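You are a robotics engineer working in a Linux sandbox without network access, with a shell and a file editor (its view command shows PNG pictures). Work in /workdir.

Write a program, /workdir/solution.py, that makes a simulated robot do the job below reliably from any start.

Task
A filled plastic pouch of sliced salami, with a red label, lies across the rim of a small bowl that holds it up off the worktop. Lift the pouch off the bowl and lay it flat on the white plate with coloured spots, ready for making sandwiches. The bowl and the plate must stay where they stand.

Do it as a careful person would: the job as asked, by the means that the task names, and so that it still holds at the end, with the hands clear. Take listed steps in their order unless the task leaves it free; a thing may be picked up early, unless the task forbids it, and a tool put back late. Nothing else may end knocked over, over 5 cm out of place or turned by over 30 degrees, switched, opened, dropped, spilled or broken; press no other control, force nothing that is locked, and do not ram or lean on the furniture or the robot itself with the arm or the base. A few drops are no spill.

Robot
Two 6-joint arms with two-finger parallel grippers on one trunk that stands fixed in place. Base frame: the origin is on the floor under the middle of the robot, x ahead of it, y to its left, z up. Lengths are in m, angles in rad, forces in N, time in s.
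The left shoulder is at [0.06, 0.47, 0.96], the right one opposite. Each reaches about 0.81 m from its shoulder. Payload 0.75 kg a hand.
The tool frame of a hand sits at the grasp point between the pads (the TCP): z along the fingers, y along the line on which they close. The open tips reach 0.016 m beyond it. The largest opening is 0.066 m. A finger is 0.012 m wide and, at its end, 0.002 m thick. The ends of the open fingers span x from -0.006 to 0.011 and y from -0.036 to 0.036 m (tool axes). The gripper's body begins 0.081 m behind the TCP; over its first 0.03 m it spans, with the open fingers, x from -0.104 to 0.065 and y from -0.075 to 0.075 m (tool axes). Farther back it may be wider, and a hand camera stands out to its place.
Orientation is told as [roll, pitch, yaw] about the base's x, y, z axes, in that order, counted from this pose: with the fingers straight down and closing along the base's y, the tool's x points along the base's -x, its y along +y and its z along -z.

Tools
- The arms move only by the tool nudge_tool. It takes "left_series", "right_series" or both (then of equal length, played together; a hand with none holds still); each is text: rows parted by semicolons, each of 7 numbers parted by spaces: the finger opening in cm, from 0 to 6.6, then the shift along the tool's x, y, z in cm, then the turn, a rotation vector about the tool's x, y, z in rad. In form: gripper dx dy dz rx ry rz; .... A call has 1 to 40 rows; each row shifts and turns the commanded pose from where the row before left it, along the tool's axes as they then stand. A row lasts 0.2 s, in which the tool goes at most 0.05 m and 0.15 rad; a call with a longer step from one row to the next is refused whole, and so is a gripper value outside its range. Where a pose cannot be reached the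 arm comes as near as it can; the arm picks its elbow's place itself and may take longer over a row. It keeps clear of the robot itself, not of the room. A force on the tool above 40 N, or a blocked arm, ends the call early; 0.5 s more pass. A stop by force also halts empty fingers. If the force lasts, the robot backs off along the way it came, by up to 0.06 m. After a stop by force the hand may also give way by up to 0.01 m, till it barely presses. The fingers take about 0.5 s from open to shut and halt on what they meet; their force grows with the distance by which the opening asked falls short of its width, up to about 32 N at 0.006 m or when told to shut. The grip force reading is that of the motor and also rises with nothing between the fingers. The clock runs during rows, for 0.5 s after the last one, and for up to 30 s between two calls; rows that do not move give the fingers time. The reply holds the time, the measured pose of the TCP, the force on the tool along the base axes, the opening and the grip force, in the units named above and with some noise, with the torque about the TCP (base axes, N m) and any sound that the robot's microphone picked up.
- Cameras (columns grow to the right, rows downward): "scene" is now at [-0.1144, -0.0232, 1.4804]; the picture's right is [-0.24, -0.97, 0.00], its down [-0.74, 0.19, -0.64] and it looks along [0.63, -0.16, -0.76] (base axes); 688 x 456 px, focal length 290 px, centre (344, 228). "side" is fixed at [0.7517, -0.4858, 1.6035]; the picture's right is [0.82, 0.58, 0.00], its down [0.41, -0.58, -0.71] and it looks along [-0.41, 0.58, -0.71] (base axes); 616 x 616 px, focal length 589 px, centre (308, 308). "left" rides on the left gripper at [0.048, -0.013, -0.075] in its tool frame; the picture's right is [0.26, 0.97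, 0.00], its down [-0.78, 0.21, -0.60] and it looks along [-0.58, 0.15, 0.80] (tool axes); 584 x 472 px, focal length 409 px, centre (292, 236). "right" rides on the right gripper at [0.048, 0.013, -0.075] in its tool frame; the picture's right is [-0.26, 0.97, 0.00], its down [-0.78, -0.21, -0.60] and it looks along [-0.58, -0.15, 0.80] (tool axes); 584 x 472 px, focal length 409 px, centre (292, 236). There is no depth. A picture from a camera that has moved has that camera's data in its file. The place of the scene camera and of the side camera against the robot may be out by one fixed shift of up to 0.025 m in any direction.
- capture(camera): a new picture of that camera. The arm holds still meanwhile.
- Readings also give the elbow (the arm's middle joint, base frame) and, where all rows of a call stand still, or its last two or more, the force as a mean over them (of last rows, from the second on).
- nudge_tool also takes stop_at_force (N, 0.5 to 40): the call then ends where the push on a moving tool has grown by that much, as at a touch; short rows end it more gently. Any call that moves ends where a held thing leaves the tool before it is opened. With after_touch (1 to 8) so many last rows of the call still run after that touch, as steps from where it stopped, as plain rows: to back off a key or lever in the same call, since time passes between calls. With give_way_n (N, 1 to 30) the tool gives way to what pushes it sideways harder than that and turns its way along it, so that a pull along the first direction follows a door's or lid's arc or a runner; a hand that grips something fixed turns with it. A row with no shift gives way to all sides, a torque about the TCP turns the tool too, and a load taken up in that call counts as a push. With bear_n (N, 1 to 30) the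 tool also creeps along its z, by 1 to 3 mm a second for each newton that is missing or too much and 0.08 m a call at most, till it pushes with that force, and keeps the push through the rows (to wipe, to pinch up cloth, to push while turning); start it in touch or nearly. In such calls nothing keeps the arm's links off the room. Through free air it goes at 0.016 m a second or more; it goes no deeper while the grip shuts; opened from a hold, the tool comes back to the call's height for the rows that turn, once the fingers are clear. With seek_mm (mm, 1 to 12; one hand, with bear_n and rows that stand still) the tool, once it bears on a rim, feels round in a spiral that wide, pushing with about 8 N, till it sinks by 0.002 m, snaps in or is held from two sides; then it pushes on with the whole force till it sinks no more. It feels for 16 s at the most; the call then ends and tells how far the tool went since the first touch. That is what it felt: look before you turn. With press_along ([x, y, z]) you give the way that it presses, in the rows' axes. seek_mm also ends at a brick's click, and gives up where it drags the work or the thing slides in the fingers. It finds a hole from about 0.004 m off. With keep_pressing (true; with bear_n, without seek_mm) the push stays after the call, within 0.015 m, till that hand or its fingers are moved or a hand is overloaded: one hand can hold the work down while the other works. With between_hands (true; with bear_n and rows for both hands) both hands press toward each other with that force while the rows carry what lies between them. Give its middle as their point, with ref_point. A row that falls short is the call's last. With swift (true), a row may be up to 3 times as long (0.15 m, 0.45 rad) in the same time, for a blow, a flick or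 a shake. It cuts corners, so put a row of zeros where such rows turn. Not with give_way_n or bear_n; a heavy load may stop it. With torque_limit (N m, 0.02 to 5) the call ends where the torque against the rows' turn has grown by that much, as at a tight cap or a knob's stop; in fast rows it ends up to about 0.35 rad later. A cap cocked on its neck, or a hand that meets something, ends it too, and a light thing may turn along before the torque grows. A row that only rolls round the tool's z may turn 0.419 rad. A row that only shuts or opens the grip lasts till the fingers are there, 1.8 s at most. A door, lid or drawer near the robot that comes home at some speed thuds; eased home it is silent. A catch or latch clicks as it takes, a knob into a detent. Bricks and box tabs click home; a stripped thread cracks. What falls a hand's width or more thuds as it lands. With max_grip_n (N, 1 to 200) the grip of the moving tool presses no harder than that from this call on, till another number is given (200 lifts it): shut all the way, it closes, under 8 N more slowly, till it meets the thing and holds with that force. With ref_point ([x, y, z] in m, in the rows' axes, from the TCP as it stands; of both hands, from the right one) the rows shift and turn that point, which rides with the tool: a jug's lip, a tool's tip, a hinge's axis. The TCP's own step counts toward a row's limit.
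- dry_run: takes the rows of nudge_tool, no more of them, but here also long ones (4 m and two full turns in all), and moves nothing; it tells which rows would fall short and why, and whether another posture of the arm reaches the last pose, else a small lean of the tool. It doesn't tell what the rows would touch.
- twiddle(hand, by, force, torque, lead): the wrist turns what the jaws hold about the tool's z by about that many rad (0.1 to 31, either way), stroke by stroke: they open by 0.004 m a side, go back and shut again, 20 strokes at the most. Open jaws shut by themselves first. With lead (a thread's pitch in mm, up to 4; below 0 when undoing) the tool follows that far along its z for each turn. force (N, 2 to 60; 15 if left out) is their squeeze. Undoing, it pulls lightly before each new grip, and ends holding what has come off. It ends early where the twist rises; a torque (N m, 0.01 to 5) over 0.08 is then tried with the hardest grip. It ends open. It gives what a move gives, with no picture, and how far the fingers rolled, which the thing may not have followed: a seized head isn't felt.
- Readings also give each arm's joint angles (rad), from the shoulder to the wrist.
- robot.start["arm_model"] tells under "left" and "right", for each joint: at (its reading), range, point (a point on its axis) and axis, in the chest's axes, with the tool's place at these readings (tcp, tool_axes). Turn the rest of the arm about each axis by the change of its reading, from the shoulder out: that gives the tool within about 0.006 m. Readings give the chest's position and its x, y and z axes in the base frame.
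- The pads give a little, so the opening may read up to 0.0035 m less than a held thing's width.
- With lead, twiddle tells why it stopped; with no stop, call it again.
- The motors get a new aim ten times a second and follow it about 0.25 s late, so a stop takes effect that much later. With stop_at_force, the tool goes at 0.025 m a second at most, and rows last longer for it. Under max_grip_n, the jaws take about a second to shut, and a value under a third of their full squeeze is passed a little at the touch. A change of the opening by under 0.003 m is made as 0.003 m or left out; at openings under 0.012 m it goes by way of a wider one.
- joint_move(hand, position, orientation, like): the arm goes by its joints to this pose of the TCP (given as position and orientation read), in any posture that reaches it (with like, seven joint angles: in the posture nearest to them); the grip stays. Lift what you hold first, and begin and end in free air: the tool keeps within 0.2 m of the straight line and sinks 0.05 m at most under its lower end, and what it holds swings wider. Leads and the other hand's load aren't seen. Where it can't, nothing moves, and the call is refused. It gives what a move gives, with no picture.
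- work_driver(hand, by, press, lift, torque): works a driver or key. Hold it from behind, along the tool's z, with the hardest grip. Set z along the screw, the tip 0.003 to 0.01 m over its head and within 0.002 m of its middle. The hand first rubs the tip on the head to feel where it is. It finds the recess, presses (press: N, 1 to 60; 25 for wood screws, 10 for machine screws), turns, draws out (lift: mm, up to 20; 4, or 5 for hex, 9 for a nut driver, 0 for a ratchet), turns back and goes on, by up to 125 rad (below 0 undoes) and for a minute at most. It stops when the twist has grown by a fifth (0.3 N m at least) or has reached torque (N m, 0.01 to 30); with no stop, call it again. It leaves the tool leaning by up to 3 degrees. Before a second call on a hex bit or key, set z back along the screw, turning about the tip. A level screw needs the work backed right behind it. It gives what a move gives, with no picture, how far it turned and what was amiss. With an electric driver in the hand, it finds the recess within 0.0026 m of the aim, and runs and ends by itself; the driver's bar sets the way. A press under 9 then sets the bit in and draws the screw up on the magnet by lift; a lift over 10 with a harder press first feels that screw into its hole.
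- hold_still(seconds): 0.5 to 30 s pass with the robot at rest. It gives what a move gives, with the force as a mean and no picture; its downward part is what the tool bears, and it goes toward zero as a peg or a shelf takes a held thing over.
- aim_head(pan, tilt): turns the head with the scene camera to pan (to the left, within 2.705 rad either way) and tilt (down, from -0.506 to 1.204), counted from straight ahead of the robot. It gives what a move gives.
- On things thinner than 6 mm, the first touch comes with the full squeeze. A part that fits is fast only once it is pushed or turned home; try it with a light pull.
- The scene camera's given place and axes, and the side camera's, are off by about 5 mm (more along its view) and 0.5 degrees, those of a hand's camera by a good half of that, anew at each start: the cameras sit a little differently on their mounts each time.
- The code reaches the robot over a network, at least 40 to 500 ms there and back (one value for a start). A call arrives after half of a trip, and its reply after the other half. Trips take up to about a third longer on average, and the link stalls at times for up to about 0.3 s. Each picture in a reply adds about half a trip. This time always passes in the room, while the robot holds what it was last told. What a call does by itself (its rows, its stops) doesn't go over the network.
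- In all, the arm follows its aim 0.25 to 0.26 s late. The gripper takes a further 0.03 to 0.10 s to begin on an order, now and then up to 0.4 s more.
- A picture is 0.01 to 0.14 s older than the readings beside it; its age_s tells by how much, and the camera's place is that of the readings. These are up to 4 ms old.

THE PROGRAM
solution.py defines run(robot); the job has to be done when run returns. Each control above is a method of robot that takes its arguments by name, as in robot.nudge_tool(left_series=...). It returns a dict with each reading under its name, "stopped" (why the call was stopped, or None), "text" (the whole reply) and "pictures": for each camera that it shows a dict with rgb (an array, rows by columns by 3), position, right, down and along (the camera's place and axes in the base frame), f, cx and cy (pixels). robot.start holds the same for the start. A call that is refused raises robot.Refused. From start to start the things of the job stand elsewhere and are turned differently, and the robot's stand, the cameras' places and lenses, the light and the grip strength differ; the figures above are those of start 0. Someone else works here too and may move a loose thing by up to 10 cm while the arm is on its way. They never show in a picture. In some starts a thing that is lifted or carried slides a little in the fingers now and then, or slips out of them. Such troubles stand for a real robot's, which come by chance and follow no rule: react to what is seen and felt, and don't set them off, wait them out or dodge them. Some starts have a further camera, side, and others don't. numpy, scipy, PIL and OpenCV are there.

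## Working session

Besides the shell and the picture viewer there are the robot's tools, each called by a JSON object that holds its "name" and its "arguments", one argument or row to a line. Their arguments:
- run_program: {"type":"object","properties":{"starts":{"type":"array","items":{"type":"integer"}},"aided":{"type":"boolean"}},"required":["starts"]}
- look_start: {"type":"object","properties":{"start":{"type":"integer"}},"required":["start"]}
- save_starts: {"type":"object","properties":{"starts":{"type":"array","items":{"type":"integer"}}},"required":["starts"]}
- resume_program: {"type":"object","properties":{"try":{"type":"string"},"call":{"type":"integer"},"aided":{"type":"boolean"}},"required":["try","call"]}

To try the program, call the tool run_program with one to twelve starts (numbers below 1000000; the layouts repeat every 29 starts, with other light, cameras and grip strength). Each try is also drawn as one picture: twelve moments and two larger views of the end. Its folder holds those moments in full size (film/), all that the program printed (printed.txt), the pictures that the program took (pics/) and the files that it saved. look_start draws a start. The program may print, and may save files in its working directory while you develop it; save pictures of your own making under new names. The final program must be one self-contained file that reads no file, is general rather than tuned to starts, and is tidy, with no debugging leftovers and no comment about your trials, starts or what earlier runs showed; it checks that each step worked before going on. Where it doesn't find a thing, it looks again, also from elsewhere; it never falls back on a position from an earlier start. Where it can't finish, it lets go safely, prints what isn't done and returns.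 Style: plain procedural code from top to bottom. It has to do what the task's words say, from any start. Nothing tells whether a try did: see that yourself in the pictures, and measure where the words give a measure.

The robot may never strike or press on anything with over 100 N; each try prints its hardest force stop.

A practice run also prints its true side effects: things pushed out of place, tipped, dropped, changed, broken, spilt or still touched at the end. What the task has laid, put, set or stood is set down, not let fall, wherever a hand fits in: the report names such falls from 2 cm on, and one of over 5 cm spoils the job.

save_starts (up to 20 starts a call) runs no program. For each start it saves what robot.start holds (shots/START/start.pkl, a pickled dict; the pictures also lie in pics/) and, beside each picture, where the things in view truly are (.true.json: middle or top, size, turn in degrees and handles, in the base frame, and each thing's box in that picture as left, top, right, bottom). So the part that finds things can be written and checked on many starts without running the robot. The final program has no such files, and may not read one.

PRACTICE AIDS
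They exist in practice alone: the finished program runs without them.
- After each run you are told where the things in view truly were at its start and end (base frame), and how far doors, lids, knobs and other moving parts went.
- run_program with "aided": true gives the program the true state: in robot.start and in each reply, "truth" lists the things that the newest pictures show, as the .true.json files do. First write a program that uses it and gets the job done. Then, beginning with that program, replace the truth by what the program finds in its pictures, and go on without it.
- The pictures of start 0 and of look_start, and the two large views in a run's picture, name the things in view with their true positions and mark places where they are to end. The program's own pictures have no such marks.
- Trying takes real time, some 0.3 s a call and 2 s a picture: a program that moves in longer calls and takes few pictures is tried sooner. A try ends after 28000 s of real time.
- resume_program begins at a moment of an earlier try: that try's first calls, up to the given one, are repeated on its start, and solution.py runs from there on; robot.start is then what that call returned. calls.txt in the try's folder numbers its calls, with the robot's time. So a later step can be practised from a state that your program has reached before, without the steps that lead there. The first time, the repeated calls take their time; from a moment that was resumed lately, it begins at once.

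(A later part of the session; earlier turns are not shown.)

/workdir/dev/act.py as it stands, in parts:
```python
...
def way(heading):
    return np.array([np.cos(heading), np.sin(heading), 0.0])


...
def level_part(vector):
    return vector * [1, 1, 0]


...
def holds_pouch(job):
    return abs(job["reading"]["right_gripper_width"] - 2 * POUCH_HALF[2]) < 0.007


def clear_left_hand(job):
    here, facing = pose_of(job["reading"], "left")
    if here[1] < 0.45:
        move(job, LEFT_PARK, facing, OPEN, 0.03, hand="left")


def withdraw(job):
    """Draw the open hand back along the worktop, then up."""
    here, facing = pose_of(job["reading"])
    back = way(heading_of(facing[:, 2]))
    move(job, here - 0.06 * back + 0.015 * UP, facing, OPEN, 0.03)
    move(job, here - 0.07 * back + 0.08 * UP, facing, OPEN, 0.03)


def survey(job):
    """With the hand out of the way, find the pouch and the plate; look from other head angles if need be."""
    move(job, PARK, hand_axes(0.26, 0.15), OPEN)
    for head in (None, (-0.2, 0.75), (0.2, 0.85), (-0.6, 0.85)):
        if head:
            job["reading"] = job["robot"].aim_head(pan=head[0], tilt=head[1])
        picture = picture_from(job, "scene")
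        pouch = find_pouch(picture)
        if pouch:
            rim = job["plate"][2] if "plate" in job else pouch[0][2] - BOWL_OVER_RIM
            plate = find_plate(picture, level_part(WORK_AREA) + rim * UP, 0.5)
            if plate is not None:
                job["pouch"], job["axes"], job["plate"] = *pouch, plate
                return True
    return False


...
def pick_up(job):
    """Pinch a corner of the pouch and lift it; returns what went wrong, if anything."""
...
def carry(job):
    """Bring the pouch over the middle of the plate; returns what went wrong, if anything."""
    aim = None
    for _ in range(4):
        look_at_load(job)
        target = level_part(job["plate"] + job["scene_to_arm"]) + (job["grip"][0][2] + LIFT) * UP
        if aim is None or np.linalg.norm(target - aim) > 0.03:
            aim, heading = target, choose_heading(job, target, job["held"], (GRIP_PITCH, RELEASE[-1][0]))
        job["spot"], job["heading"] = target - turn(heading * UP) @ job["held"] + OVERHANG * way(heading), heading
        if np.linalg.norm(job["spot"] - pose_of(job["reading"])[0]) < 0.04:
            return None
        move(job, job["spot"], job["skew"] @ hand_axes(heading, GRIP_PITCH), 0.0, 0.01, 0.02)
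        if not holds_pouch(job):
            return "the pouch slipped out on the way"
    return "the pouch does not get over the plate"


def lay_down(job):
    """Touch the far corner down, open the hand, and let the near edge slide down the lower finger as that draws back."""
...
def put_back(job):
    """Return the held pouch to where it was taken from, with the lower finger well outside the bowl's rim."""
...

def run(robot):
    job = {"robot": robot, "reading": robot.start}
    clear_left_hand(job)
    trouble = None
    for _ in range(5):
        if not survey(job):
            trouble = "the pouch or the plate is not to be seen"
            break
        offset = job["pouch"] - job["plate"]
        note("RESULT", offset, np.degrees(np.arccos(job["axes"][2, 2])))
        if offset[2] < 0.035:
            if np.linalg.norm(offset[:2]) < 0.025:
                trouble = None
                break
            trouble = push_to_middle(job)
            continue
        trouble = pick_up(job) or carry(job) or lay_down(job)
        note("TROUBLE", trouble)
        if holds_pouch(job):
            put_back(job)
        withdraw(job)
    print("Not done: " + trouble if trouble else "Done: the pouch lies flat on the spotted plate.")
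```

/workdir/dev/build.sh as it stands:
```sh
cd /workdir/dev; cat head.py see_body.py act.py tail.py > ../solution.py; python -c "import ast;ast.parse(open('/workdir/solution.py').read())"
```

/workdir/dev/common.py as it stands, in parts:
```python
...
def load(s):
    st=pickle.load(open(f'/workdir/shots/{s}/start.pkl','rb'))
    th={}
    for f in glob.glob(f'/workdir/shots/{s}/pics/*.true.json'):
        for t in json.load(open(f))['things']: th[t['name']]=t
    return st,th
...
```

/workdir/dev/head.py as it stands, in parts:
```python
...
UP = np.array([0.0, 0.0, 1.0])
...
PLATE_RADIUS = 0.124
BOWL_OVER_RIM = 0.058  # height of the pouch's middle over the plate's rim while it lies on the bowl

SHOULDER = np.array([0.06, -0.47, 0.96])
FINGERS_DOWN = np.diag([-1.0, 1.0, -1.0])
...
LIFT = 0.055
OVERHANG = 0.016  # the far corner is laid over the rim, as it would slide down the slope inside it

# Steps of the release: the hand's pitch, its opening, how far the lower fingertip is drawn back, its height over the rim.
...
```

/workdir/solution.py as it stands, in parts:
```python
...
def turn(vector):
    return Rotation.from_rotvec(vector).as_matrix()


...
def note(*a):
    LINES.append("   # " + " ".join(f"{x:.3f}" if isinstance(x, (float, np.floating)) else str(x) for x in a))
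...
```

```bash
cd /workdir/dev; cat see_body.py; cat summ.py; cat brief.sh; cat mont.py; ls /workdir /workdir/*/ | head -80
```

```text
def turn(vector):
    return Rotation.from_rotvec(vector).as_matrix()


def grid(half_x, half_y, step):
    nx, ny = round(half_x / step), round(half_y / step)
    return np.meshgrid(np.arange(-nx, nx + 1) * step, np.arange(-ny, ny + 1) * step)


def sample(picture, image, origin, axes, x, y):
    """The image's values at points (x, y) of a plane, and which of these points are in view."""
    camera = np.array([picture["right"], picture["down"], picture["along"]])
    a, b, c = camera @ axes[:, 0], camera @ axes[:, 1], camera @ (origin - picture["position"])
    depth = np.maximum(a[2] * x + b[2] * y + c[2], 1e-3)
    u = picture["f"] * (a[0] * x + b[0] * y + c[0]) / depth + picture["cx"] - 0.5
    v = picture["f"] * (a[1] * x + b[1] * y + c[1]) / depth + picture["cy"] - 0.5
    seen = (u > 0) & (v > 0) & (u < image.shape[1] - 1) & (v < image.shape[0] - 1)
    u, v = np.clip(u, -1, 2000).astype(np.float32), np.clip(v, -1, 2000).astype(np.float32)
    return cv2.remap(image, u, v, cv2.INTER_LINEAR, borderMode=cv2.BORDER_REPLICATE), seen


def red_and_light(picture):
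    rgb = picture["rgb"].astype(np.float32)
    red, green = rgb[..., 0], rgb[..., 1]
    return np.dstack([(red - green) / (red + green + 60), green / 255])


def pouch_layers(x, y):
    """The pouch from above at (x, y) from its middle: label, light print, dark bands and salami."""
    x, y = x * 1000, y * 1000

    def box(x0, x1, y0, y1):
        return np.clip(np.minimum(x - x0, x1 - x) + 0.5, 0, 1) * np.clip(np.minimum(y - y0, y1 - y) + 0.5, 0, 1)

    label = box(-96, 4, -55.7, 55.7)
    along = (np.abs(x + 46) - 8.2) * 0.78 + (y + 30) * 0.63
    across = (y + 30) * 0.78 - (np.abs(x + 46) - 8.2) * 0.63
    leaves = np.clip(3.6 * (1 - (along / 10.5) ** 2) - np.abs(across) + 0.5, 0, 1)
    light = (0.45 * box(-80, -11, 39.5, 48) + 0.15 * box(-80, -30, 48, 51.5) + 0.6 * box(-96, 4, 33.3, 35.7)
             + 0.7 * box(-88.5, -3, 11.5, 26.5) + 0.4 * box(-52, -40, 2.8, 6.8) + 0.55 * leaves
             + 0.4 * box(-78.7, -66, -52.3, -46.5) + 0.8 * box(-46.5, -4, -53.2, -45.8))
    dark = box(-96, 4, 35.7, 55.7) + box(-96, 4, -55.7, -43)
    salami = np.clip(52 - np.hypot(np.maximum(x - 42, 0), y), 0, 1) * np.clip(x - 3.5, 0, 1)
    return np.dstack([label, light, dark, salami]).astype(np.float32)


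def band_pass(values, fine, broad):
    smooth = cv2.GaussianBlur(values, (0, 0), fine)
    return smooth - cv2.GaussianBlur(smooth, (0, 0), broad)


def match_pouch(picture, middle, axes, spread, rises, spins, step):
    """Rough poses of the pouch within spread of a guess, the best match first."""
    red = cv2.GaussianBlur(red_and_light(picture)[..., 0], (0, 0), 0.8)
    model = pouch_layers(*grid(0.132, 0.084, 0.001)) @ np.float32([1, -1, -0.1, 0.5])
    model = cv2.resize(model, grid(0.132, 0.084, step)[0].shape[::-1], interpolation=cv2.INTER_AREA)
    model = band_pass(model, 1, 0.012 / step)
    x, y = grid(0.132 + spread, 0.084 + spread, step)
    found = []
    for spin in spins:
        spun = axes @ turn(spin * UP)
        for rise in rises:
            flat, seen = sample(picture, red, middle + spun[:, 2] * (rise + POUCH_HALF[2]), spun, x, y)
            flat = band_pass(flat, 1, 0.012 / step) * seen
            energy = cv2.matchTemplate(flat ** 2 + np.float32(0.01 ** 2), np.ones_like(model), cv2.TM_CCORR)
            scores = cv2.matchTemplate(flat, model, cv2.TM_CCORR) / np.sqrt(energy * (model ** 2).sum())
            row, column = np.unravel_index(scores.argmax(), scores.shape)
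            shift = [(column - scores.shape[1] // 2) * step, (row - scores.shape[0] // 2) * step, rise]
            found.append((scores[row, column], middle + spun @ shift, spun))
    return sorted(found, key=lambda item: -item[0])


def fit_pouch(picture, middle, axes, lean):
    """Refine a pouch pose on the label's print; lean is how far it may tilt from the guess."""
    image = red_and_light(picture)
    x, y = grid(0.066, 0.07, 0.001)
    layers = pouch_layers(x + LABEL_MIDDLE[0], y)
    centre, normal = middle + axes @ LABEL_MIDDLE, axes[:, 2]
    pixel = 1000 * np.linalg.norm(centre - picture["position"]) / picture["f"]
    probes = np.diag([0.0005, 0.0005, 0.0005, 0.01, 0.01, 0.01])
    for blur in (5.0, 3.0, 2.0):
        def band(values):
            return band_pass(values, blur, 2 * blur + 2)[::2, ::2]

        def view(change):
            values, seen = sample(picture, image, centre + axes @ change[:3], axes @ turn(change[3:]), x, y)
            values[..., 1] *= inside
            return band(values).reshape(-1, 2), seen[::2, ::2].ravel()

        inside = np.clip(cv2.GaussianBlur(layers[..., 0], (0, 0), 2) * 2 - 1, 0, 1)
        soft = cv2.GaussianBlur(layers, (0, 0), 0.7 * pixel)
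        bases = [band(soft).reshape(-1, 4), band(soft[..., :3] * inside[..., None]).reshape(-1, 3)]
        for _ in range(10):
            values, seen = view(np.zeros(6))
            if seen.mean() < 0.3:
                return 0.0, middle, axes
            slopes = np.stack([view(probe)[0] - view(-probe)[0] for probe in probes], -1) / 2
            rows, errors, quality = [], [], []
            for k, basis in enumerate(bases):
                weight = seen.astype(float)
                for _ in range(3):
                    solve = np.linalg.pinv(basis * weight[:, None])
                    error = values[:, k] - basis @ (solve @ (values[:, k] * weight))
                    size = values[seen, k].std() + 1e-6
                    weight = seen / np.sqrt(1 + (error / (0.5 * size)) ** 2)
                slope = slopes[:, k] - basis @ (solve @ (slopes[:, k] * weight[:, None]))
                rows.append(slope * weight[:, None] / size)
                errors.append(error * weight / size)
                quality.append(1 - error[seen].var() / size ** 2)
            tilt = axes.T @ np.cross(normal, axes[:, 2])
            rows += [probes[3:5] * 3 / lean]
            errors += [tilt[:2] * 3 / lean]
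            change = -np.linalg.lstsq(np.vstack(rows), np.concatenate(errors), rcond=None)[0]
            change = probes @ change * min(1.0, 3 * blur / (np.abs(change).max() + 1e-9))
            centre, axes = centre + axes @ change[:3], axes @ turn(change[3:])
            if np.abs(change / probes.diagonal()).max() < 0.1 * blur:
                break
    return float(np.mean(quality)), centre - axes @ LABEL_MIDDLE, axes


def best_fit(picture, guesses, lean):
    return max((fit_pouch(picture, middle, axes, lean) for _, middle, axes in guesses), key=lambda fit: fit[0])


def match_plate(picture, middle, spread):
    """The rough middle of the bright disc with yellow spots that lies level with a guess."""
    step = 0.004
    x, y = grid(spread + 0.15, spread + 0.15, step)
    rgb, seen = sample(picture, picture["rgb"].astype(np.float32), middle, np.eye(3), x, y)
    light = np.sqrt(rgb.max(2) / 255) * seen
    yellow = (np.minimum(rgb[..., 0], 1.5 * rgb[..., 1]) > 1.8 * rgb[..., 2] + 25) & seen
    radius = np.hypot(*grid(0.15, 0.15, step))

    def mean(image, inner, outer):
        ring = ((radius >= inner) & (radius < outer)).astype(np.float32)
        return cv2.matchTemplate(image.astype(np.float32), ring / ring.sum(), cv2.TM_CCORR)

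    contrast = mean(light, PLATE_RADIUS - 0.02, PLATE_RADIUS) - mean(light, PLATE_RADIUS + 0.004, 0.15)
    scores = contrast * np.minimum(mean(yellow, 0, PLATE_RADIUS) / 0.03, 1)
    row, column = np.unravel_index(scores.argmax(), scores.shape)
    shift = [(column - scores.shape[1] // 2) * step, (row - scores.shape[0] // 2) * step, 0]
    return scores[row, column], middle + shift


def fit_plate(picture, middle):
    """Fit a circle to the plate's rim, level with a guess: share of the rim seen, middle and radius."""
    light = picture["rgb"].max(2).astype(np.float32) / 255
    angles = np.linspace(0, 2 * np.pi, 120, endpoint=False)
    rays = np.column_stack([np.cos(angles), np.sin(angles)])
    radius = PLATE_RADIUS
    for window in (0.025, 0.012):
        radii = radius + np.arange(-window, window, 0.0005)
        profile, seen = sample(picture, light, middle, np.eye(3), np.outer(rays[:, 0], radii), np.outer(rays[:, 1], radii))
        drop = (profile[:, :-10] - profile[:, 10:]) * seen.all(1)[:, None]
        points = rays * radii[drop.argmax(1) + 5, None]
        clear = drop.max(1) > 0.4 * np.percentile(drop.max(1), 75) + 0.02
        circle = least_squares(lambda c: (np.linalg.norm(points - c[:2], axis=1) - c[2]) * clear,
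                               [0, 0, radius], loss="cauchy", f_scale=0.0015)
        middle, radius = middle + [*circle.x[:2], 0], circle.x[2]
    return np.mean(clear & (np.abs(circle.fun) < 0.003)), middle, radius
import sys,re,pickle,numpy as np
for d in sys.argv[1:]:
    L=open(d+'/log.txt').read().split('\n'); out=[]
    hs=None
    for l in L:
        m=re.search(r' h(-?\d+) p',l)
        if m: hs=np.radians(float(m.group(1)))
        m=re.search(r'TRUE \[(.*?)\] y(\S+) t(\d+) \[(.*?),.*PL \[(.*?)\]',l)
        if m and ('lay_down' in l or 'survey' in l):
            c=np.array(eval(m.group(1))); p=np.array(eval(m.group(5))); e=(c[:2]-p)*1000
            if 'lay_down' in l: h=hs
            if np.linalg.norm(e)<100:
                s='%+.0f,%+.0f,z%.0f,t%s'%(e@[np.cos(h),np.sin(h)],e@[-np.sin(h),np.cos(h)],(c[2]-.916)*1000,m.group(3))
                out.append(s if 'lay_down' in l else '[%s true %s]'%(s,e.round()))
        m=re.search(r'RESULT \[(.*?)\]',l)
        if m and float(m.group(1).split()[2])<.03: out.append('seen %s'%(np.array(m.group(1).split(),float)*1000).round())
        if 'TROUBLE' in l and 'None' not in l or 'heard' in l or 'reach' in l: out.append('\n    '+l.strip()[:150]+'\n   ')
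    print(d.split('/')[-1],*out)
for d in "$@"; do echo "== $d"; grep -E "TRUE|TROUBLE|RESULT|offset|thud|slip|reach|stopped|left the" $d/log.txt | grep -v look_with_hand | sed -e 's/ captu//' | cut -c1-170; done
import pickle,sys,numpy as np,cv2
run=sys.argv[1]; tags=sys.argv[2].split(','); cols=int(sys.argv[3]) if len(sys.argv)>3 else 3
sc=float(sys.argv[4]) if len(sys.argv)>4 else .75
L=pickle.load(open(run+'/log.pkl','rb'))
ims=[]
for t in tags:
    for tt,r in L:
        if tt==t and r['pictures']:
            cam,p=list(r['pictures'].items())[0]
            im=p['rgb'][:,:,::-1]
            if cam in('right','left') and abs(p['right'][2])>.6: im=np.rot90(im,-1 if p['right'][2]<0 else 1)
            im=(255*(im/255.)**.7).astype(np.uint8)
            s=584/max(im.shape[:2])*sc
            im=cv2.resize(im,None,fx=s,fy=s,interpolation=cv2.INTER_AREA)
            cv2.putText(im,t,(5,18),0,.55,(0,255,255),1); ims.append(im)
H=max(i.shape[0] for i in ims); W=max(i.shape[1] for i in ims)
ims=[np.pad(i,((0,H-i.shape[0]),(0,W-i.shape[1]),(0,0))) for i in ims]
while len(ims)%cols: ims.append(ims[0]*0)
cv2.imwrite('/workdir/view/m.png',np.vstack([np.hstack(ims[i:i+cols]) for i in range(0,len(ims),cols)]))
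/workdir:
dev
pics
runs
shots
solution.py
start0
view

/workdir/dev/:
act.py
act_proto.py
brief.sh
build.sh
bundle.py
common.py
exp.py
head.py
kin.py
lib0.py
mont.py
see.py
see_body.py
summ.py
t_bias.py
t_hand.py
t_held.py
t_place.py
t_scene.py
tail.py
truecam.py
v_hand.py

/workdir/pics/:

/workdir/runs/:
002_start0
003_start0
004_start0
005_start1
005_start2
005_start3
005_start4
005_start5
005_start6
006_start0
007_start0
008_start0
008_start11
008_start4
009_start0
009_start11
009_start4
010_start4
011_start0
011_start11
011_start4
011_start7
012_start1
012_start10
012_start12
012_start2
012_start3
012_start4
012_start5
012_start6
012_start8
012_start9
013_start13
013_start14
013_start15
013_start16
013_start30
013_start34
013_start35
013_start41
014_start1
014_start16
014_start17
014_start18
```

```bash
cd /workdir/dev; ls ../runs; python3 summ.py ../runs/014_*; cat > t_final.py <<'E'
import sys,glob,pickle,re,numpy as np
for d in sorted(glob.glob('../runs/01[234]_*')):
    L=open(d+'/log.txt').read().split('\n')
    log=dict(pickle.load(open(d+'/log.pkl','rb')))
    cur=None
    for l in L:
        if 'captu scene' in l and 'survey' in l: cur=l; po=None
        m=re.search(r'# pouch \S+ \[(.*?)\]',l)
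        if m: po=np.array(m.group(1).split(),float)
        m=re.search(r'RESULT \[(.*?)\]',l)
        if m:
            off=np.array(m.group(1).split(),float)
            if off[2]>.03: continue
            r=log[cur.split()[0]]; cam=np.array(r['pictures']['scene']['position'])
            T={t['name']:np.array(t['centre']) for t in r['truth']}
            true=(T['sliced meat pack']-T['spotted plate'])[:2]
            pl=po-off
            q=cam+(po-cam)*(pl[2]+.007-cam[2])/(po[2]-cam[2])
            print(d[8:],'true',(true*1000).round(),'err',((off[:2]-true)*1000).round(),'proj err',(((q-pl)[:2]-true)*1000).round(),'z',round(off[2]*1000))
E
python3 t_final.py
```

```text
002_start0
003_start0
004_start0
005_start1
005_start2
005_start3
005_start4
005_start5
005_start6
006_start0
007_start0
008_start0
008_start11
008_start4
009_start0
009_start11
009_start4
010_start4
011_start0
011_start11
011_start4
011_start7
012_start1
012_start10
012_start12
012_start2
012_start3
012_start4
012_start5
012_start6
012_start8
012_start9
013_start13
013_start14
013_start15
013_start16
013_start30
013_start34
013_start35
013_start41
014_start1
014_start16
014_start17
014_start18
014_start19
014_start33
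014_start40
014_start41
014_start1 +6,+0,z29,t10 +4,+0,z19,t8 +4,-1,z18,t8 +4,+1,z16,t7 +18,-6,z-1,t2 +18,-6,z-1,t2 [+18,-6,z-1,t2 true [ 13. -14.]] seen [ 20. -18.   2.] [+18,-6,z-1,t2 true [ 13. -14.]] seen [ 20. -18.   2.] [+18,-6,z-1,t2 true [ 13. -14.]] seen [ 20. -17.   2.] [+18,-6,z-1,t2 true [ 13. -14.]] seen [ 19. -17.   3.]
014_start16 +9,-4,z24,t11 +8,-4,z13,t6 +8,-2,z16,t7 +7,-1,z13,t6 +16,-7,z-1,t2 +16,-7,z-1,t2 [+16,-7,z-1,t2 true [15. -9.]] seen [15. -9.  9.]
014_start17 +12,+2,z24,t11 +10,+1,z15,t7 +12,+1,z16,t7 +11,+1,z13,t6 +20,-5,z-1,t2 +20,-6,z-1,t2 [+20,-6,z-1,t2 true [ 15. -15.]] seen [ 19. -17.   5.] [-9,+2,z0,t1 true [-7.  6.]] seen [-4.  5.  8.]
014_start18 +4,+1,z22,t10 +5,+1,z24,t11 +5,+1,z17,t7 +4,+2,z14,t6 +18,-7,z-1,t2 +18,-7,z-1,t2 [+18,-7,z-1,t2 true [ 17. -10.]] seen [ 21. -11.   6.]
014_start19 +10,+2,z23,t10 +10,-1,z12,t5 +10,+1,z14,t6 +11,-0,z12,t5 +24,-6,z-2,t3 +24,-6,z-2,t3 [+24,-6,z-2,t3 true [ 20. -14.]] seen [ 28. -16.   2.] 
    40 nudge  push_to_middle:469 t58.7 [ 0.671 -0.285  1.03 ] h-15 p58.9 w0.0 Fz-7.6 right hand out of reach, approached as far as the arm can: row 23 (ro
    [+24,-6,z-2,t3 true [ 20. -14.]] seen [ 28. -16.   2.] 
    43 nudge  push_to_middle:469 t70.1 [ 0.673 -0.289  1.035] h-14 p58.8 w0.0 Fz-6.3 right hand out of reach, approached as far as the arm can: row 24 (ro
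    [+24,-6,z-2,t3 true [ 20. -14.]] seen [ 28. -16.   1.] 
    46 nudge  push_to_middle:469 t81.9 [ 0.672 -0.285  1.034] h-13 p59.1 w0.0 Fz-4.8 right hand out of reach, approached as far as the arm can: row 24 (ro
    [+24,-6,z-2,t3 true [ 20. -14.]] seen [ 28. -16.   1.] 
    49 nudge  push_to_middle:469 t93.5 [ 0.673 -0.286  1.035] h-13 p59.2 w0.0 Fz-2.0 right hand out of reach, approached as far as the arm can: row 24 (ro
   
014_start33 +12,-0,z23,t11 +12,-1,z17,t8 +12,-0,z17,t8 +12,-1,z14,t6 +24,-8,z-2,t3 +24,-8,z-2,t3 [+24,-8,z-2,t3 true [ 11. -23.]] seen [ 11. -23.   7.] [-7,+8,z1,t0 true [ 1. 10.]] seen [-1. 10. 12.]
014_start40 +11,+3,z30,t10 +13,+1,z20,t10 +13,+2,z18,t8 +12,+1,z15,t7 +24,-9,z-2,t3 +24,-9,z-2,t3 [+24,-9,z-2,t3 true [ 23. -11.]] seen [ 30. -14.  -1.] [-18,+8,z-1,t2 true [-17.   9.]] seen [-8.  6. -1.]
014_start41 +13,-6,z24,t8 +14,-3,z16,t7 +13,-3,z13,t6 +13,-3,z9,t4 +19,-10,z-2,t2 +19,-10,z-2,t2 [+19,-10,z-2,t2 true [ 10. -19.]] seen [ 13. -21.   6.]
012_start1 true [-42.  18.] err [11. -4.] proj err [ 5. -2.] z 1
012_start10 true [ 10. -10.] err [ 2. -2.] proj err [ 2. -2.] z 7
012_start12 true [-29.  17.] err [ 4. -2.] proj err [ 2. -1.] z 5
012_start2 true [ 19. -17.] err [-1.  1.] proj err [1. 0.] z 9
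012_start3 true [  9. -12.] err [ 1. -2.] proj err [ 2. -3.] z 8
012_start4 true [  5. -13.] err [-0.  0.] proj err [ 2. -1.] z 9
012_start5 true [-45.  13.] err [ 5. -2.] proj err [ 3. -1.] z 5
012_start6 true [-44.   7.] err [ 6. -2.] proj err [ 1. -1.] z 2
012_start8 true [  7. -13.] err [ 3. -2.] proj err [ 2. -1.] z 6
012_start9 true [ 8. -8.] err [ 2. -1.] proj err [ 4. -2.] z 9
013_start13 true [11. -8.] err [ 1. -1.] proj err [ 3. -1.] z 9
013_start14 true [ 16. -12.] err [ 1. -0.] proj err [ 2. -0.] z 8
013_start15 true [  8. -10.] err [ 5. -1.] proj err [ 4. -1.] z 6
013_start16 true [-32.   3.] err [ 2. -1.] proj err [ 4. -1.] z 9
013_start16 true [-29.   7.] err [ 1. -1.] proj err [ 4. -2.] z 10
013_start16 true [-11.  12.] err [ 4. -1.] proj err [ 4. -1.] z 7
013_start30 true [ 5. -7.] err [10. -5.] proj err [ 6. -3.] z 3
013_start34 true [ 12. -10.] err [ 2. -1.] proj err [ 2. -1.] z 7
013_start35 true [ 8. -8.] err [ 4. -2.] proj err [ 2. -1.] z 5
013_start41 true [-4. -7.] err [ 1. -1.] proj err [ 5. -3.] z 11
014_start1 true [ 13. -14.] err [ 7. -4.] proj err [ 2. -2.] z 2
014_start1 true [ 13. -14.] err [ 7. -4.] proj err [ 2. -2.] z 2
014_start1 true [ 13. -14.] err [ 7. -3.] proj err [ 2. -1.] z 2
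014_start1 true [ 13. -14.] err [ 6. -3.] proj err [ 2. -1.] z 3
014_start16 true [15. -9.] err [-0.  0.] proj err [ 2. -0.] z 9
014_start17 true [ 15. -15.] err [ 4. -2.] proj err [ 2. -1.] z 5
014_start17 true [-7.  6.] err [ 3. -1.] proj err [ 4. -1.] z 8
014_start18 true [ 17. -10.] err [ 4. -1.] proj err [ 3. -1.] z 6
014_start19 true [ 20. -14.] err [ 8. -2.] proj err [ 2. -0.] z 2
014_start19 true [ 20. -14.] err [ 8. -2.] proj err [ 2. -0.] z 2
014_start19 true [ 20. -14.] err [ 8. -2.] proj err [ 1. -0.] z 1
014_start19 true [ 20. -14.] err [ 8. -2.] proj err [ 1. -0.] z 1
014_start33 true [ 11. -23.] err [-0. -0.] proj err [-0. -0.] z 7
014_start33 true [ 1. 10.] err [-2. -0.] proj err [ 3. -3.] z 12
014_start40 true [ 23. -11.] err [ 7. -3.] proj err [ 0. -1.] z -1
014_start40 true [-17.   9.] err [ 9. -3.] proj err [ 3. -1.] z -1
014_start41 true [ 10. -19.] err [ 3. -2.] proj err [ 2. -1.] z 6
```

```bash
cd /workdir/dev; cp act.py act_014.py; python3 - <<'E'
import re
h=open('head.py').read()
h=h.replace('''OVERHANG = 0.016  # the far corner is laid over the rim, as it would slide down the slope inside it
''','''OVERHANG = np.array([0.008, 0.005, 0.0])  # the far corner is laid over the rim, as it would slide down the slope inside it
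''')
h=h.replace('''BOWL_OVER_RIM = 0.058  # height of the pouch's middle over the plate's rim while it lies on the bowl
''','''BOWL_OVER_RIM = 0.058  # height of the pouch's middle over the plate's rim while it lies on the bowl
LAID_OVER_RIM = 0.007  # and while it lies on the plate
''')
open('head.py','w').write(h)
a=open('act.py').read()
a=a.replace('''target - turn(heading * UP) @ job["held"] + OVERHANG * way(heading), heading''','''target + turn(heading * UP) @ (OVERHANG - job["held"]), heading''')
a=a.replace('''                job["pouch"], job["axes"], job["plate"] = *pouch, plate
                return True
''','''                job["pouch"], job["axes"], job["plate"] = *pouch, plate
                job["eye"] = np.array(picture["position"])
                return True
''')
i=a.index('def run(robot):')
a=a[:i]+'''def is_down(job):
    return job["pouch"][2] - job["plate"][2] < 0.035


def off_middle(job):
    """From the lying pouch to the plate's middle; the known height makes up for the camera's poor sense of depth."""
    sight = job["pouch"] - job["eye"]
    return level_part(job["plate"] - job["eye"] - sight * (job["plate"][2] + LAID_OVER_RIM - job["eye"][2]) / sight[2])


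def transfer(job):
    """Take the pouch from the bowl to the plate; returns what went wrong, if anything."""
    trouble = None
    for _ in range(4):
        trouble = pick_up(job) or carry(job) or lay_down(job)
        note("TROUBLE", trouble)
        if holds_pouch(job):
            put_back(job)
        withdraw(job)
        if not survey(job):
            return "the pouch or the plate is out of sight"
        note("RESULT", job["pouch"] - job["plate"], np.degrees(np.arccos(job["axes"][2, 2])), off_middle(job))
        if is_down(job):
            return trouble if np.linalg.norm(off_middle(job)) > PLATE_RADIUS else None
    return trouble or "the pouch is still on the bowl"


def run(robot):
    job = {"robot": robot, "reading": robot.start}
    clear_left_hand(job)
    survey(job)
    print(transfer(job))
'''
open('act.py','w').write(a)
E
sh build.sh; python3 -c "import ast;ast.parse(open('../solution.py').read())"
```

```text
(no output)
```

{"name": "run_program", "arguments": {
  "starts": [59,60,62,65,69,75,76,77]
}}

```text
start 59: the program ran to its end; ended at 52 s after 39 calls; force stops 0; side effects: none; picture: runs/015_start59/film.png
truly, at the start (base frame, m): sliced meat pack middle [0.5, 0.03, 0.967], turned 0.0 degrees; spotted plate middle [0.508, -0.261, 0.899], turned 73.0 degrees; mug middle [0.67, 0.765, 0.937], turned -140.0 degrees; sandwich pack cover middle [0.706, 0.635, 0.939], turned -96.0 degrees; ham sandwich middle [0.71, 0.635, 0.916]; sandwich pack cover middle [0.701, 0.524, 0.939], turned -82.0 degrees; sandwich pack middle [0.71, 0.635, 0.894], turned -96.0 degrees; cheese sandwich middle [0.704, 0.525, 0.915]; cereal bowl middle [0.5, 0.03, 0.924], turned -90.0 degrees; sandwich pack middle [0.705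, 0.525, 0.894], turned -82.0 degrees; toaster browning dial middle [0.682, 0.94, 0.928], turned to 100.0 degrees (shut 0.0, open 250.0)
truly, at the end (base frame, m): sliced meat pack middle [0.481, -0.252, 0.916], turned -50.0 degrees; spotted plate middle [0.508, -0.261, 0.899], turned 73.0 degrees; mug middle [0.67, 0.765, 0.937], turned -140.0 degrees; sandwich pack cover middle [0.706, 0.635, 0.939], turned -96.0 degrees; ham sandwich middle [0.71, 0.635, 0.916]; sandwich pack cover middle [0.701, 0.524, 0.939], turned -82.0 degrees; sandwich pack middle [0.71, 0.635, 0.894], turned -96.0 degrees; cheese sandwich middle [0.704, 0.525, 0.915]; cereal bowl middle [0.5, 0.03, 0.924], turned -90.0 degrees; sandwich pack middle [0.705, 0.525, 0.894], turned -82.0 degrees; toaster browning dial middle [0.682, 0.94, 0.928], turned to 100.0 degrees (shut 0.0, open 250.0)
truly, parts that move: toaster browning dial turns from 0 (shut) to 250 (open) degrees: 100 at the start, 100 to 100 on the way, 100 at the end
None

start 60: the program ran to its end; ended at 58 s after 40 calls; force stops 0; side effects: none; picture: runs/015_start60/film.png
truly, at the start (base frame, m): sliced meat pack middle [0.4, 0.08, 0.967], turned 0.0 degrees; spotted plate middle [0.505, -0.208, 0.899], turned -152.0 degrees; cereal bowl middle [0.4, 0.08, 0.924], turned -90.0 degrees
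truly, at the end (base frame, m): sliced meat pack middle [0.478, -0.202, 0.916], turned -41.0 degrees; spotted plate middle [0.505, -0.208, 0.899], turned -152.0 degrees; sandwich pack cover middle [0.601, 0.574, 0.939], turned -82.0 degrees; sandwich pack cover middle [0.606, 0.685, 0.939], turned -96.0 degrees; cheese sandwich middle [0.604, 0.575, 0.915]; ham sandwich middle [0.61, 0.685, 0.916]; sandwich pack middle [0.605, 0.575, 0.894], turned -82.0 degrees; cereal bowl middle [0.4, 0.08, 0.924], turned -90.0 degrees; sandwich pack middle [0.61, 0.685, 0.894], turned -96.0 degrees; mug middle [0.57, 0.815, 0.937], turned -140.0 degrees; side plate middle [0.65, 0.4, 0.9], turned -90.0 degrees; lid middle [0.75, 0.78, 1.1], turned -90.0 degrees; still water bottle middle [0.75, 0.78, 0.996], turned -90.0 degrees; tumbler middle [0.77, 0.66, 0.936], turned -90.0 degrees
None

start 62: the program ran to its end; ended at 72 s after 39 calls; force stops 0; side effects: none; picture: runs/015_start62/film.png
truly, at the start (base frame, m): sliced meat pack middle [0.45, 0.03, 0.967], turned 0.0 degrees; spotted plate middle [0.435, -0.389, 0.899], turned 161.0 degrees; sandwich pack cover middle [0.656, 0.635, 0.939], turned -96.0 degrees; sandwich pack cover middle [0.651, 0.524, 0.939], turned -82.0 degrees; ham sandwich middle [0.66, 0.635, 0.916]; cheese sandwich middle [0.654, 0.525, 0.915]; sandwich pack middle [0.66, 0.635, 0.894], turned -96.0 degrees; sandwich pack middle [0.655, 0.525, 0.894], turned -82.0 degrees; mug middle [0.62, 0.765, 0.937], turned -140.0 degrees; cereal bowl middle [0.45, 0.03, 0.924], turned -90.0 degrees; side plate middle [0.7, 0.35, 0.9], turned -90.0 degrees; still water bottle middle [0.8, 0.73, 0.996], turned -90.0 degrees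; toaster browning dial middle [0.632, 0.94, 0.928], turned to 100.0 degrees (shut 0.0, open 250.0); top drawer middle [0.497, 0.68, 0.643], slid to 0.0 (shut 0.0, open 0.38); tumbler middle [0.82, 0.61, 0.936], turned -90.0 degrees; microwave door middle [0.625, -0.652, 1.043], turned to 0.0 degrees (shut 0.0, open 98.0)
truly, at the end (base frame, m): sliced meat pack middle [0.412, -0.376, 0.917], turned -70.0 degrees; spotted plate middle [0.435, -0.389, 0.899], turned 161.0 degrees; sandwich pack cover middle [0.656, 0.635, 0.939], turned -96.0 degrees; sandwich pack cover middle [0.651, 0.524, 0.939], turned -82.0 degrees; ham sandwich middle [0.66, 0.635, 0.916]; cheese sandwich middle [0.654, 0.525, 0.915]; sandwich pack middle [0.66, 0.635, 0.894], turned -96.0 degrees; sandwich pack middle [0.655, 0.525, 0.894], turned -82.0 degrees; mug middle [0.62, 0.765, 0.937], turned -140.0 degrees; cereal bowl middle [0.45, 0.03, 0.924], turned -90.0 degrees; side plate middle [0.7, 0.35, 0.9], turned -90.0 degrees; lid middle [0.8, 0.73, 1.1], turned -90.0 degrees; still water bottle middle [0.8, 0.73, 0.996], turned -90.0 degrees; toaster browning dial middle [0.632, 0.94, 0.928], turned to 100.0 degrees (shut 0.0, open 250.0); top drawer middle [0.497, 0.68, 0.643], slid to 0.0 (shut 0.0, open 0.38); tumbler middle [0.82, 0.61, 0.936], turned -90.0 degrees
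truly, parts that move: toaster browning dial turns from 0 (shut) to 250 (open) degrees: 100 at the start, 100 to 100 on the way, 100 at the end; top drawer slides from 0 (shut) to 380 (open) mm: 0 at the start, 0 to 0 on the way, 0 at the end; microwave door turns from 0 (shut) to 98 (open) degrees: 0 at the start, 0 to 0 on the way, 0 at the end
None

start 65: the program ran to its end; ended at 60 s after 36 calls; force stops 0; side effects: none; picture: runs/015_start65/film.png
truly, at the start (base frame, m): sliced meat pack middle [0.45, 0.08, 0.967], turned 0.0 degrees; spotted plate middle [0.401, -0.307, 0.899], turned 4.0 degrees; sandwich pack cover middle [0.651, 0.574, 0.939], turned -82.0 degrees; sandwich pack cover middle [0.656, 0.685, 0.939], turned -96.0 degrees; cheese sandwich middle [0.655, 0.574, 0.915]; ham sandwich middle [0.66, 0.685, 0.916]; sandwich pack middle [0.655, 0.575, 0.894], turned -82.0 degrees; sandwich pack middle [0.66, 0.685, 0.894], turned -96.0 degrees; mug middle [0.62, 0.815, 0.937], turned -140.0 degrees; cereal bowl middle [0.45, 0.08, 0.924], turned -90.0 degrees; side plate middle [0.7, 0.4, 0.9], turned -90.0 degrees; top drawer middle [0.497, 0.73, 0.643], slid to 0.0 (shut 0.0, open 0.38); toaster browning dial middle [0.632, 0.99, 0.928], turned to 100.0 degrees (shut 0.0, open 250.0); still water bottle middle [0.8, 0.78, 0.996], turned -90.0 degrees
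truly, at the end (base frame, m): sliced meat pack middle [0.409, -0.319, 0.916], turned -53.0 degrees; spotted plate middle [0.401, -0.307, 0.899], turned 4.0 degrees; sandwich pack cover middle [0.651, 0.574, 0.939], turned -82.0 degrees; sandwich pack cover middle [0.656, 0.685, 0.939], turned -96.0 degrees; cheese sandwich middle [0.655, 0.574, 0.915]; ham sandwich middle [0.66, 0.685, 0.916]; sandwich pack middle [0.655, 0.575, 0.894], turned -82.0 degrees; sandwich pack middle [0.66, 0.685, 0.894], turned -96.0 degrees; mug middle [0.62, 0.815, 0.937], turned -140.0 degrees; cereal bowl middle [0.45, 0.08, 0.924], turned -90.0 degrees; side plate middle [0.7, 0.4, 0.9], turned -90.0 degrees; top drawer middle [0.497, 0.73, 0.643], slid to 0.0 (shut 0.0, open 0.38); lid middle [0.8, 0.78, 1.1], turned -90.0 degrees; toaster browning dial middle [0.632, 0.99, 0.928], turned to 100.0 degrees (shut 0.0, open 250.0); still water bottle middle [0.8, 0.78, 0.996], turned -90.0 degrees
truly, parts that move: top drawer slides from 0 (shut) to 380 (open) mm: 0 at the start, 0 to 0 on the way, 0 at the end; toaster browning dial turns from 0 (shut) to 250 (open) degrees: 100 at the start, 100 to 100 on the way, 100 at the end
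None

start 69: the program ran to its end; ended at 60 s after 39 calls; force stops 0; side effects: none; picture: runs/015_start69/film.png
truly, at the start (base frame, m): sliced meat pack middle [0.4, 0.13, 0.967], turned 0.0 degrees; spotted plate middle [0.367, -0.146, 0.899], turned 74.0 degrees; sandwich pack cover middle [0.606, 0.735, 0.939], turned -96.0 degrees; sandwich pack cover middle [0.601, 0.624, 0.939], turned -82.0 degrees; ham sandwich middle [0.61, 0.735, 0.916]; cheese sandwich middle [0.604, 0.625, 0.915]; mug middle [0.57, 0.865, 0.937], turned -140.0 degrees; sandwich pack middle [0.61, 0.735, 0.894], turned -96.0 degrees; sandwich pack middle [0.605, 0.625, 0.894], turned -82.0 degrees; cereal bowl middle [0.4, 0.13, 0.924], turned -90.0 degrees; lid middle [0.75, 0.83, 1.1], turned -90.0 degrees; top drawer middle [0.447, 0.78, 0.643], slid to 0.0 (shut 0.0, open 0.38); side plate middle [0.65, 0.45, 0.9], turned -90.0 degrees; still water bottle middle [0.75, 0.83, 0.996], turned -90.0 degrees
truly, at the end (base frame, m): sliced meat pack middle [0.388, -0.157, 0.914], turned -24.0 degrees; spotted plate middle [0.367, -0.146, 0.899], turned 74.0 degrees; sandwich pack cover middle [0.606, 0.735, 0.939], turned -96.0 degrees; sandwich pack cover middle [0.601, 0.624, 0.939], turned -82.0 degrees; ham sandwich middle [0.61, 0.735, 0.916]; cheese sandwich middle [0.604, 0.625, 0.915]; mug middle [0.57, 0.865, 0.937], turned -140.0 degrees; sandwich pack middle [0.61, 0.735, 0.894], turned -96.0 degrees; sandwich pack middle [0.605, 0.625, 0.894], turned -82.0 degrees; cereal bowl middle [0.4, 0.13, 0.924], turned -90.0 degrees; toaster browning dial middle [0.582, 1.04, 0.928], turned to 100.0 degrees (shut 0.0, open 250.0); top drawer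 middle [0.447, 0.78, 0.643], slid to 0.0 (shut 0.0, open 0.38); lid middle [0.75, 0.83, 1.1], turned -90.0 degrees; side plate middle [0.65, 0.45, 0.9], turned -90.0 degrees; still water bottle middle [0.75, 0.83, 0.996], turned -90.0 degrees
truly, parts that move: top drawer slides from 0 (shut) to 380 (open) mm: 0 at the start, 0 to 0 on the way, 0 at the end; toaster browning dial turns from 0 (shut) to 250 (open) degrees: 100 at the start, 100 to 100 on the way, 100 at the end
None

start 75: the program ran to its end; ended at 49 s after 38 calls; force stops 0; side effects: none; picture: runs/015_start75/film.png
truly, at the start (base frame, m): sliced meat pack middle [0.4, 0.08, 0.967], turned 0.0 degrees; spotted plate middle [0.487, -0.237, 0.899], turned -170.0 degrees; sandwich pack cover middle [0.606, 0.685, 0.939], turned -96.0 degrees; ham sandwich middle [0.61, 0.685, 0.916]; sandwich pack cover middle [0.601, 0.574, 0.939], turned -82.0 degrees; cheese sandwich middle [0.604, 0.575, 0.915]; mug middle [0.57, 0.815, 0.937], turned -140.0 degrees; sandwich pack middle [0.61, 0.685, 0.894], turned -96.0 degrees; sandwich pack middle [0.605, 0.575, 0.894], turned -82.0 degrees; cereal bowl middle [0.4, 0.08, 0.924], turned -90.0 degrees; lid middle [0.75, 0.78, 1.1], turned -90.0 degrees; still water bottle middle [0.75, 0.78, 0.996], turned -90.0 degrees; side plate middle [0.65, 0.4, 0.9], turned -90.0 degrees; tumbler middle [0.77, 0.66, 0.936], turned -90.0 degrees; top drawer middle [0.447, 0.73, 0.643], slid to 0.0 (shut 0.0, open 0.38); microwave door middle [0.575, -0.602, 1.043], turned to 0.0 degrees (shut 0.0, open 98.0)
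truly, at the end (base frame, m): sliced meat pack middle [0.461, -0.227, 0.915], turned -45.0 degrees; spotted plate middle [0.487, -0.237, 0.899], turned -170.0 degrees; sandwich pack cover middle [0.606, 0.685, 0.939], turned -96.0 degrees; ham sandwich middle [0.61, 0.685, 0.916]; sandwich pack cover middle [0.601, 0.574, 0.939], turned -82.0 degrees; cheese sandwich middle [0.604, 0.575, 0.915]; mug middle [0.57, 0.815, 0.937], turned -140.0 degrees; sandwich pack middle [0.61, 0.685, 0.894], turned -96.0 degrees; sandwich pack middle [0.605, 0.575, 0.894], turned -82.0 degrees; cereal bowl middle [0.4, 0.08, 0.924], turned -90.0 degrees; lid middle [0.75, 0.78, 1.1], turned -90.0 degrees; still water bottle middle [0.75, 0.78, 0.996], turned -90.0 degrees; toaster browning dial middle [0.582, 0.99, 0.928], turned to 100.0 degrees (shut 0.0, open 250.0); side plate middle [0.65, 0.4, 0.9], turned -90.0 degrees; tumbler middle [0.77, 0.66, 0.936], turned -90.0 degrees; top drawer middle [0.447, 0.73, 0.643], slid to 0.0 (shut 0.0, open 0.38)
truly, parts that move: top drawer slides from 0 (shut) to 380 (open) mm: 0 at the start, 0 to 0 on the way, 0 at the end; microwave door turns from 0 (shut) to 98 (open) degrees: 0 at the start, 0 to 0 on the way, 0 at the end; toaster browning dial turns from 0 (shut) to 250 (open) degrees: 100 at the start, 100 to 100 on the way, 100 at the end
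None

start 76: the program ran to its end; ended at 67 s after 38 calls; force stops 0; side effects: none; picture: runs/015_start76/film.png
truly, at the start (base frame, m): sliced meat pack middle [0.45, 0.13, 0.967], turned 0.0 degrees; spotted plate middle [0.477, -0.129, 0.899], turned -151.0 degrees; cereal bowl middle [0.45, 0.13, 0.924], turned -90.0 degrees; sandwich pack cover middle [0.656, 0.735, 0.939], turned -96.0 degrees; mug middle [0.62, 0.865, 0.937], turned -140.0 degrees; ham sandwich middle [0.66, 0.735, 0.916]; sandwich pack cover middle [0.651, 0.624, 0.939], turned -82.0 degrees; cheese sandwich middle [0.655, 0.624, 0.915]; sandwich pack middle [0.66, 0.735, 0.894], turned -96.0 degrees; sandwich pack middle [0.655, 0.625, 0.894], turned -82.0 degrees
truly, at the end (base frame, m): sliced meat pack middle [0.49, -0.135, 0.916], turned -31.0 degrees; spotted plate middle [0.477, -0.129, 0.899], turned -151.0 degrees; sandwich pack cover middle [0.656, 0.735, 0.939], turned -96.0 degrees; mug middle [0.62, 0.865, 0.937], turned -140.0 degrees; ham sandwich middle [0.66, 0.735, 0.916]; sandwich pack cover middle [0.651, 0.624, 0.939], turned -82.0 degrees; cheese sandwich middle [0.655, 0.624, 0.915]; sandwich pack middle [0.66, 0.735, 0.894], turned -96.0 degrees; cereal bowl middle [0.45, 0.13, 0.924], turned -90.0 degrees; sandwich pack middle [0.655, 0.625, 0.894], turned -82.0 degrees
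None

start 77: the program ran to its end; ended at 62 s after 40 calls; force stops 0; side effects: none; picture: runs/015_start77/film.png
truly, at the start (base frame, m): sliced meat pack middle [0.45, 0.08, 0.967], turned 0.0 degrees; spotted plate middle [0.573, -0.201, 0.899], turned 88.0 degrees; sandwich pack cover middle [0.656, 0.685, 0.939], turned -96.0 degrees; mug middle [0.62, 0.815, 0.937], turned -140.0 degrees; ham sandwich middle [0.66, 0.685, 0.916]; cereal bowl middle [0.45, 0.08, 0.924], turned -90.0 degrees; sandwich pack cover middle [0.651, 0.574, 0.939], turned -82.0 degrees; sandwich pack middle [0.66, 0.685, 0.894], turned -96.0 degrees; cheese sandwich middle [0.655, 0.574, 0.915]; sandwich pack middle [0.655, 0.575, 0.894], turned -82.0 degrees; toaster browning dial middle [0.632, 0.99, 0.928], turned to 100.0 degrees (shut 0.0, open 250.0); top drawer middle [0.497, 0.73, 0.643], slid to 0.0 (shut 0.0, open 0.38)
truly, at the end (base frame, m): sliced meat pack middle [0.591, -0.215, 0.914], turned -39.0 degrees; spotted plate middle [0.573, -0.201, 0.899], turned 88.0 degrees; sandwich pack cover middle [0.656, 0.685, 0.939], turned -96.0 degrees; mug middle [0.62, 0.815, 0.937], turned -140.0 degrees; ham sandwich middle [0.66, 0.685, 0.916]; sandwich pack cover middle [0.651, 0.574, 0.939], turned -82.0 degrees; sandwich pack middle [0.66, 0.685, 0.894], turned -96.0 degrees; cheese sandwich middle [0.655, 0.574, 0.915]; sandwich pack middle [0.655, 0.575, 0.894], turned -82.0 degrees; cereal bowl middle [0.45, 0.08, 0.924], turned -90.0 degrees; toaster browning dial middle [0.632, 0.99, 0.928], turned to 100.0 degrees (shut 0.0, open 250.0); top drawer middle [0.497, 0.73, 0.643], slid to 0.0 (shut 0.0, open 0.38)
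truly, parts that move: toaster browning dial turns from 0 (shut) to 250 (open) degrees: 100 at the start, 100 to 100 on the way, 100 at the end; top drawer slides from 0 (shut) to 380 (open) mm: 0 at the start, 0 to 0 on the way, 0 at the end
None
```

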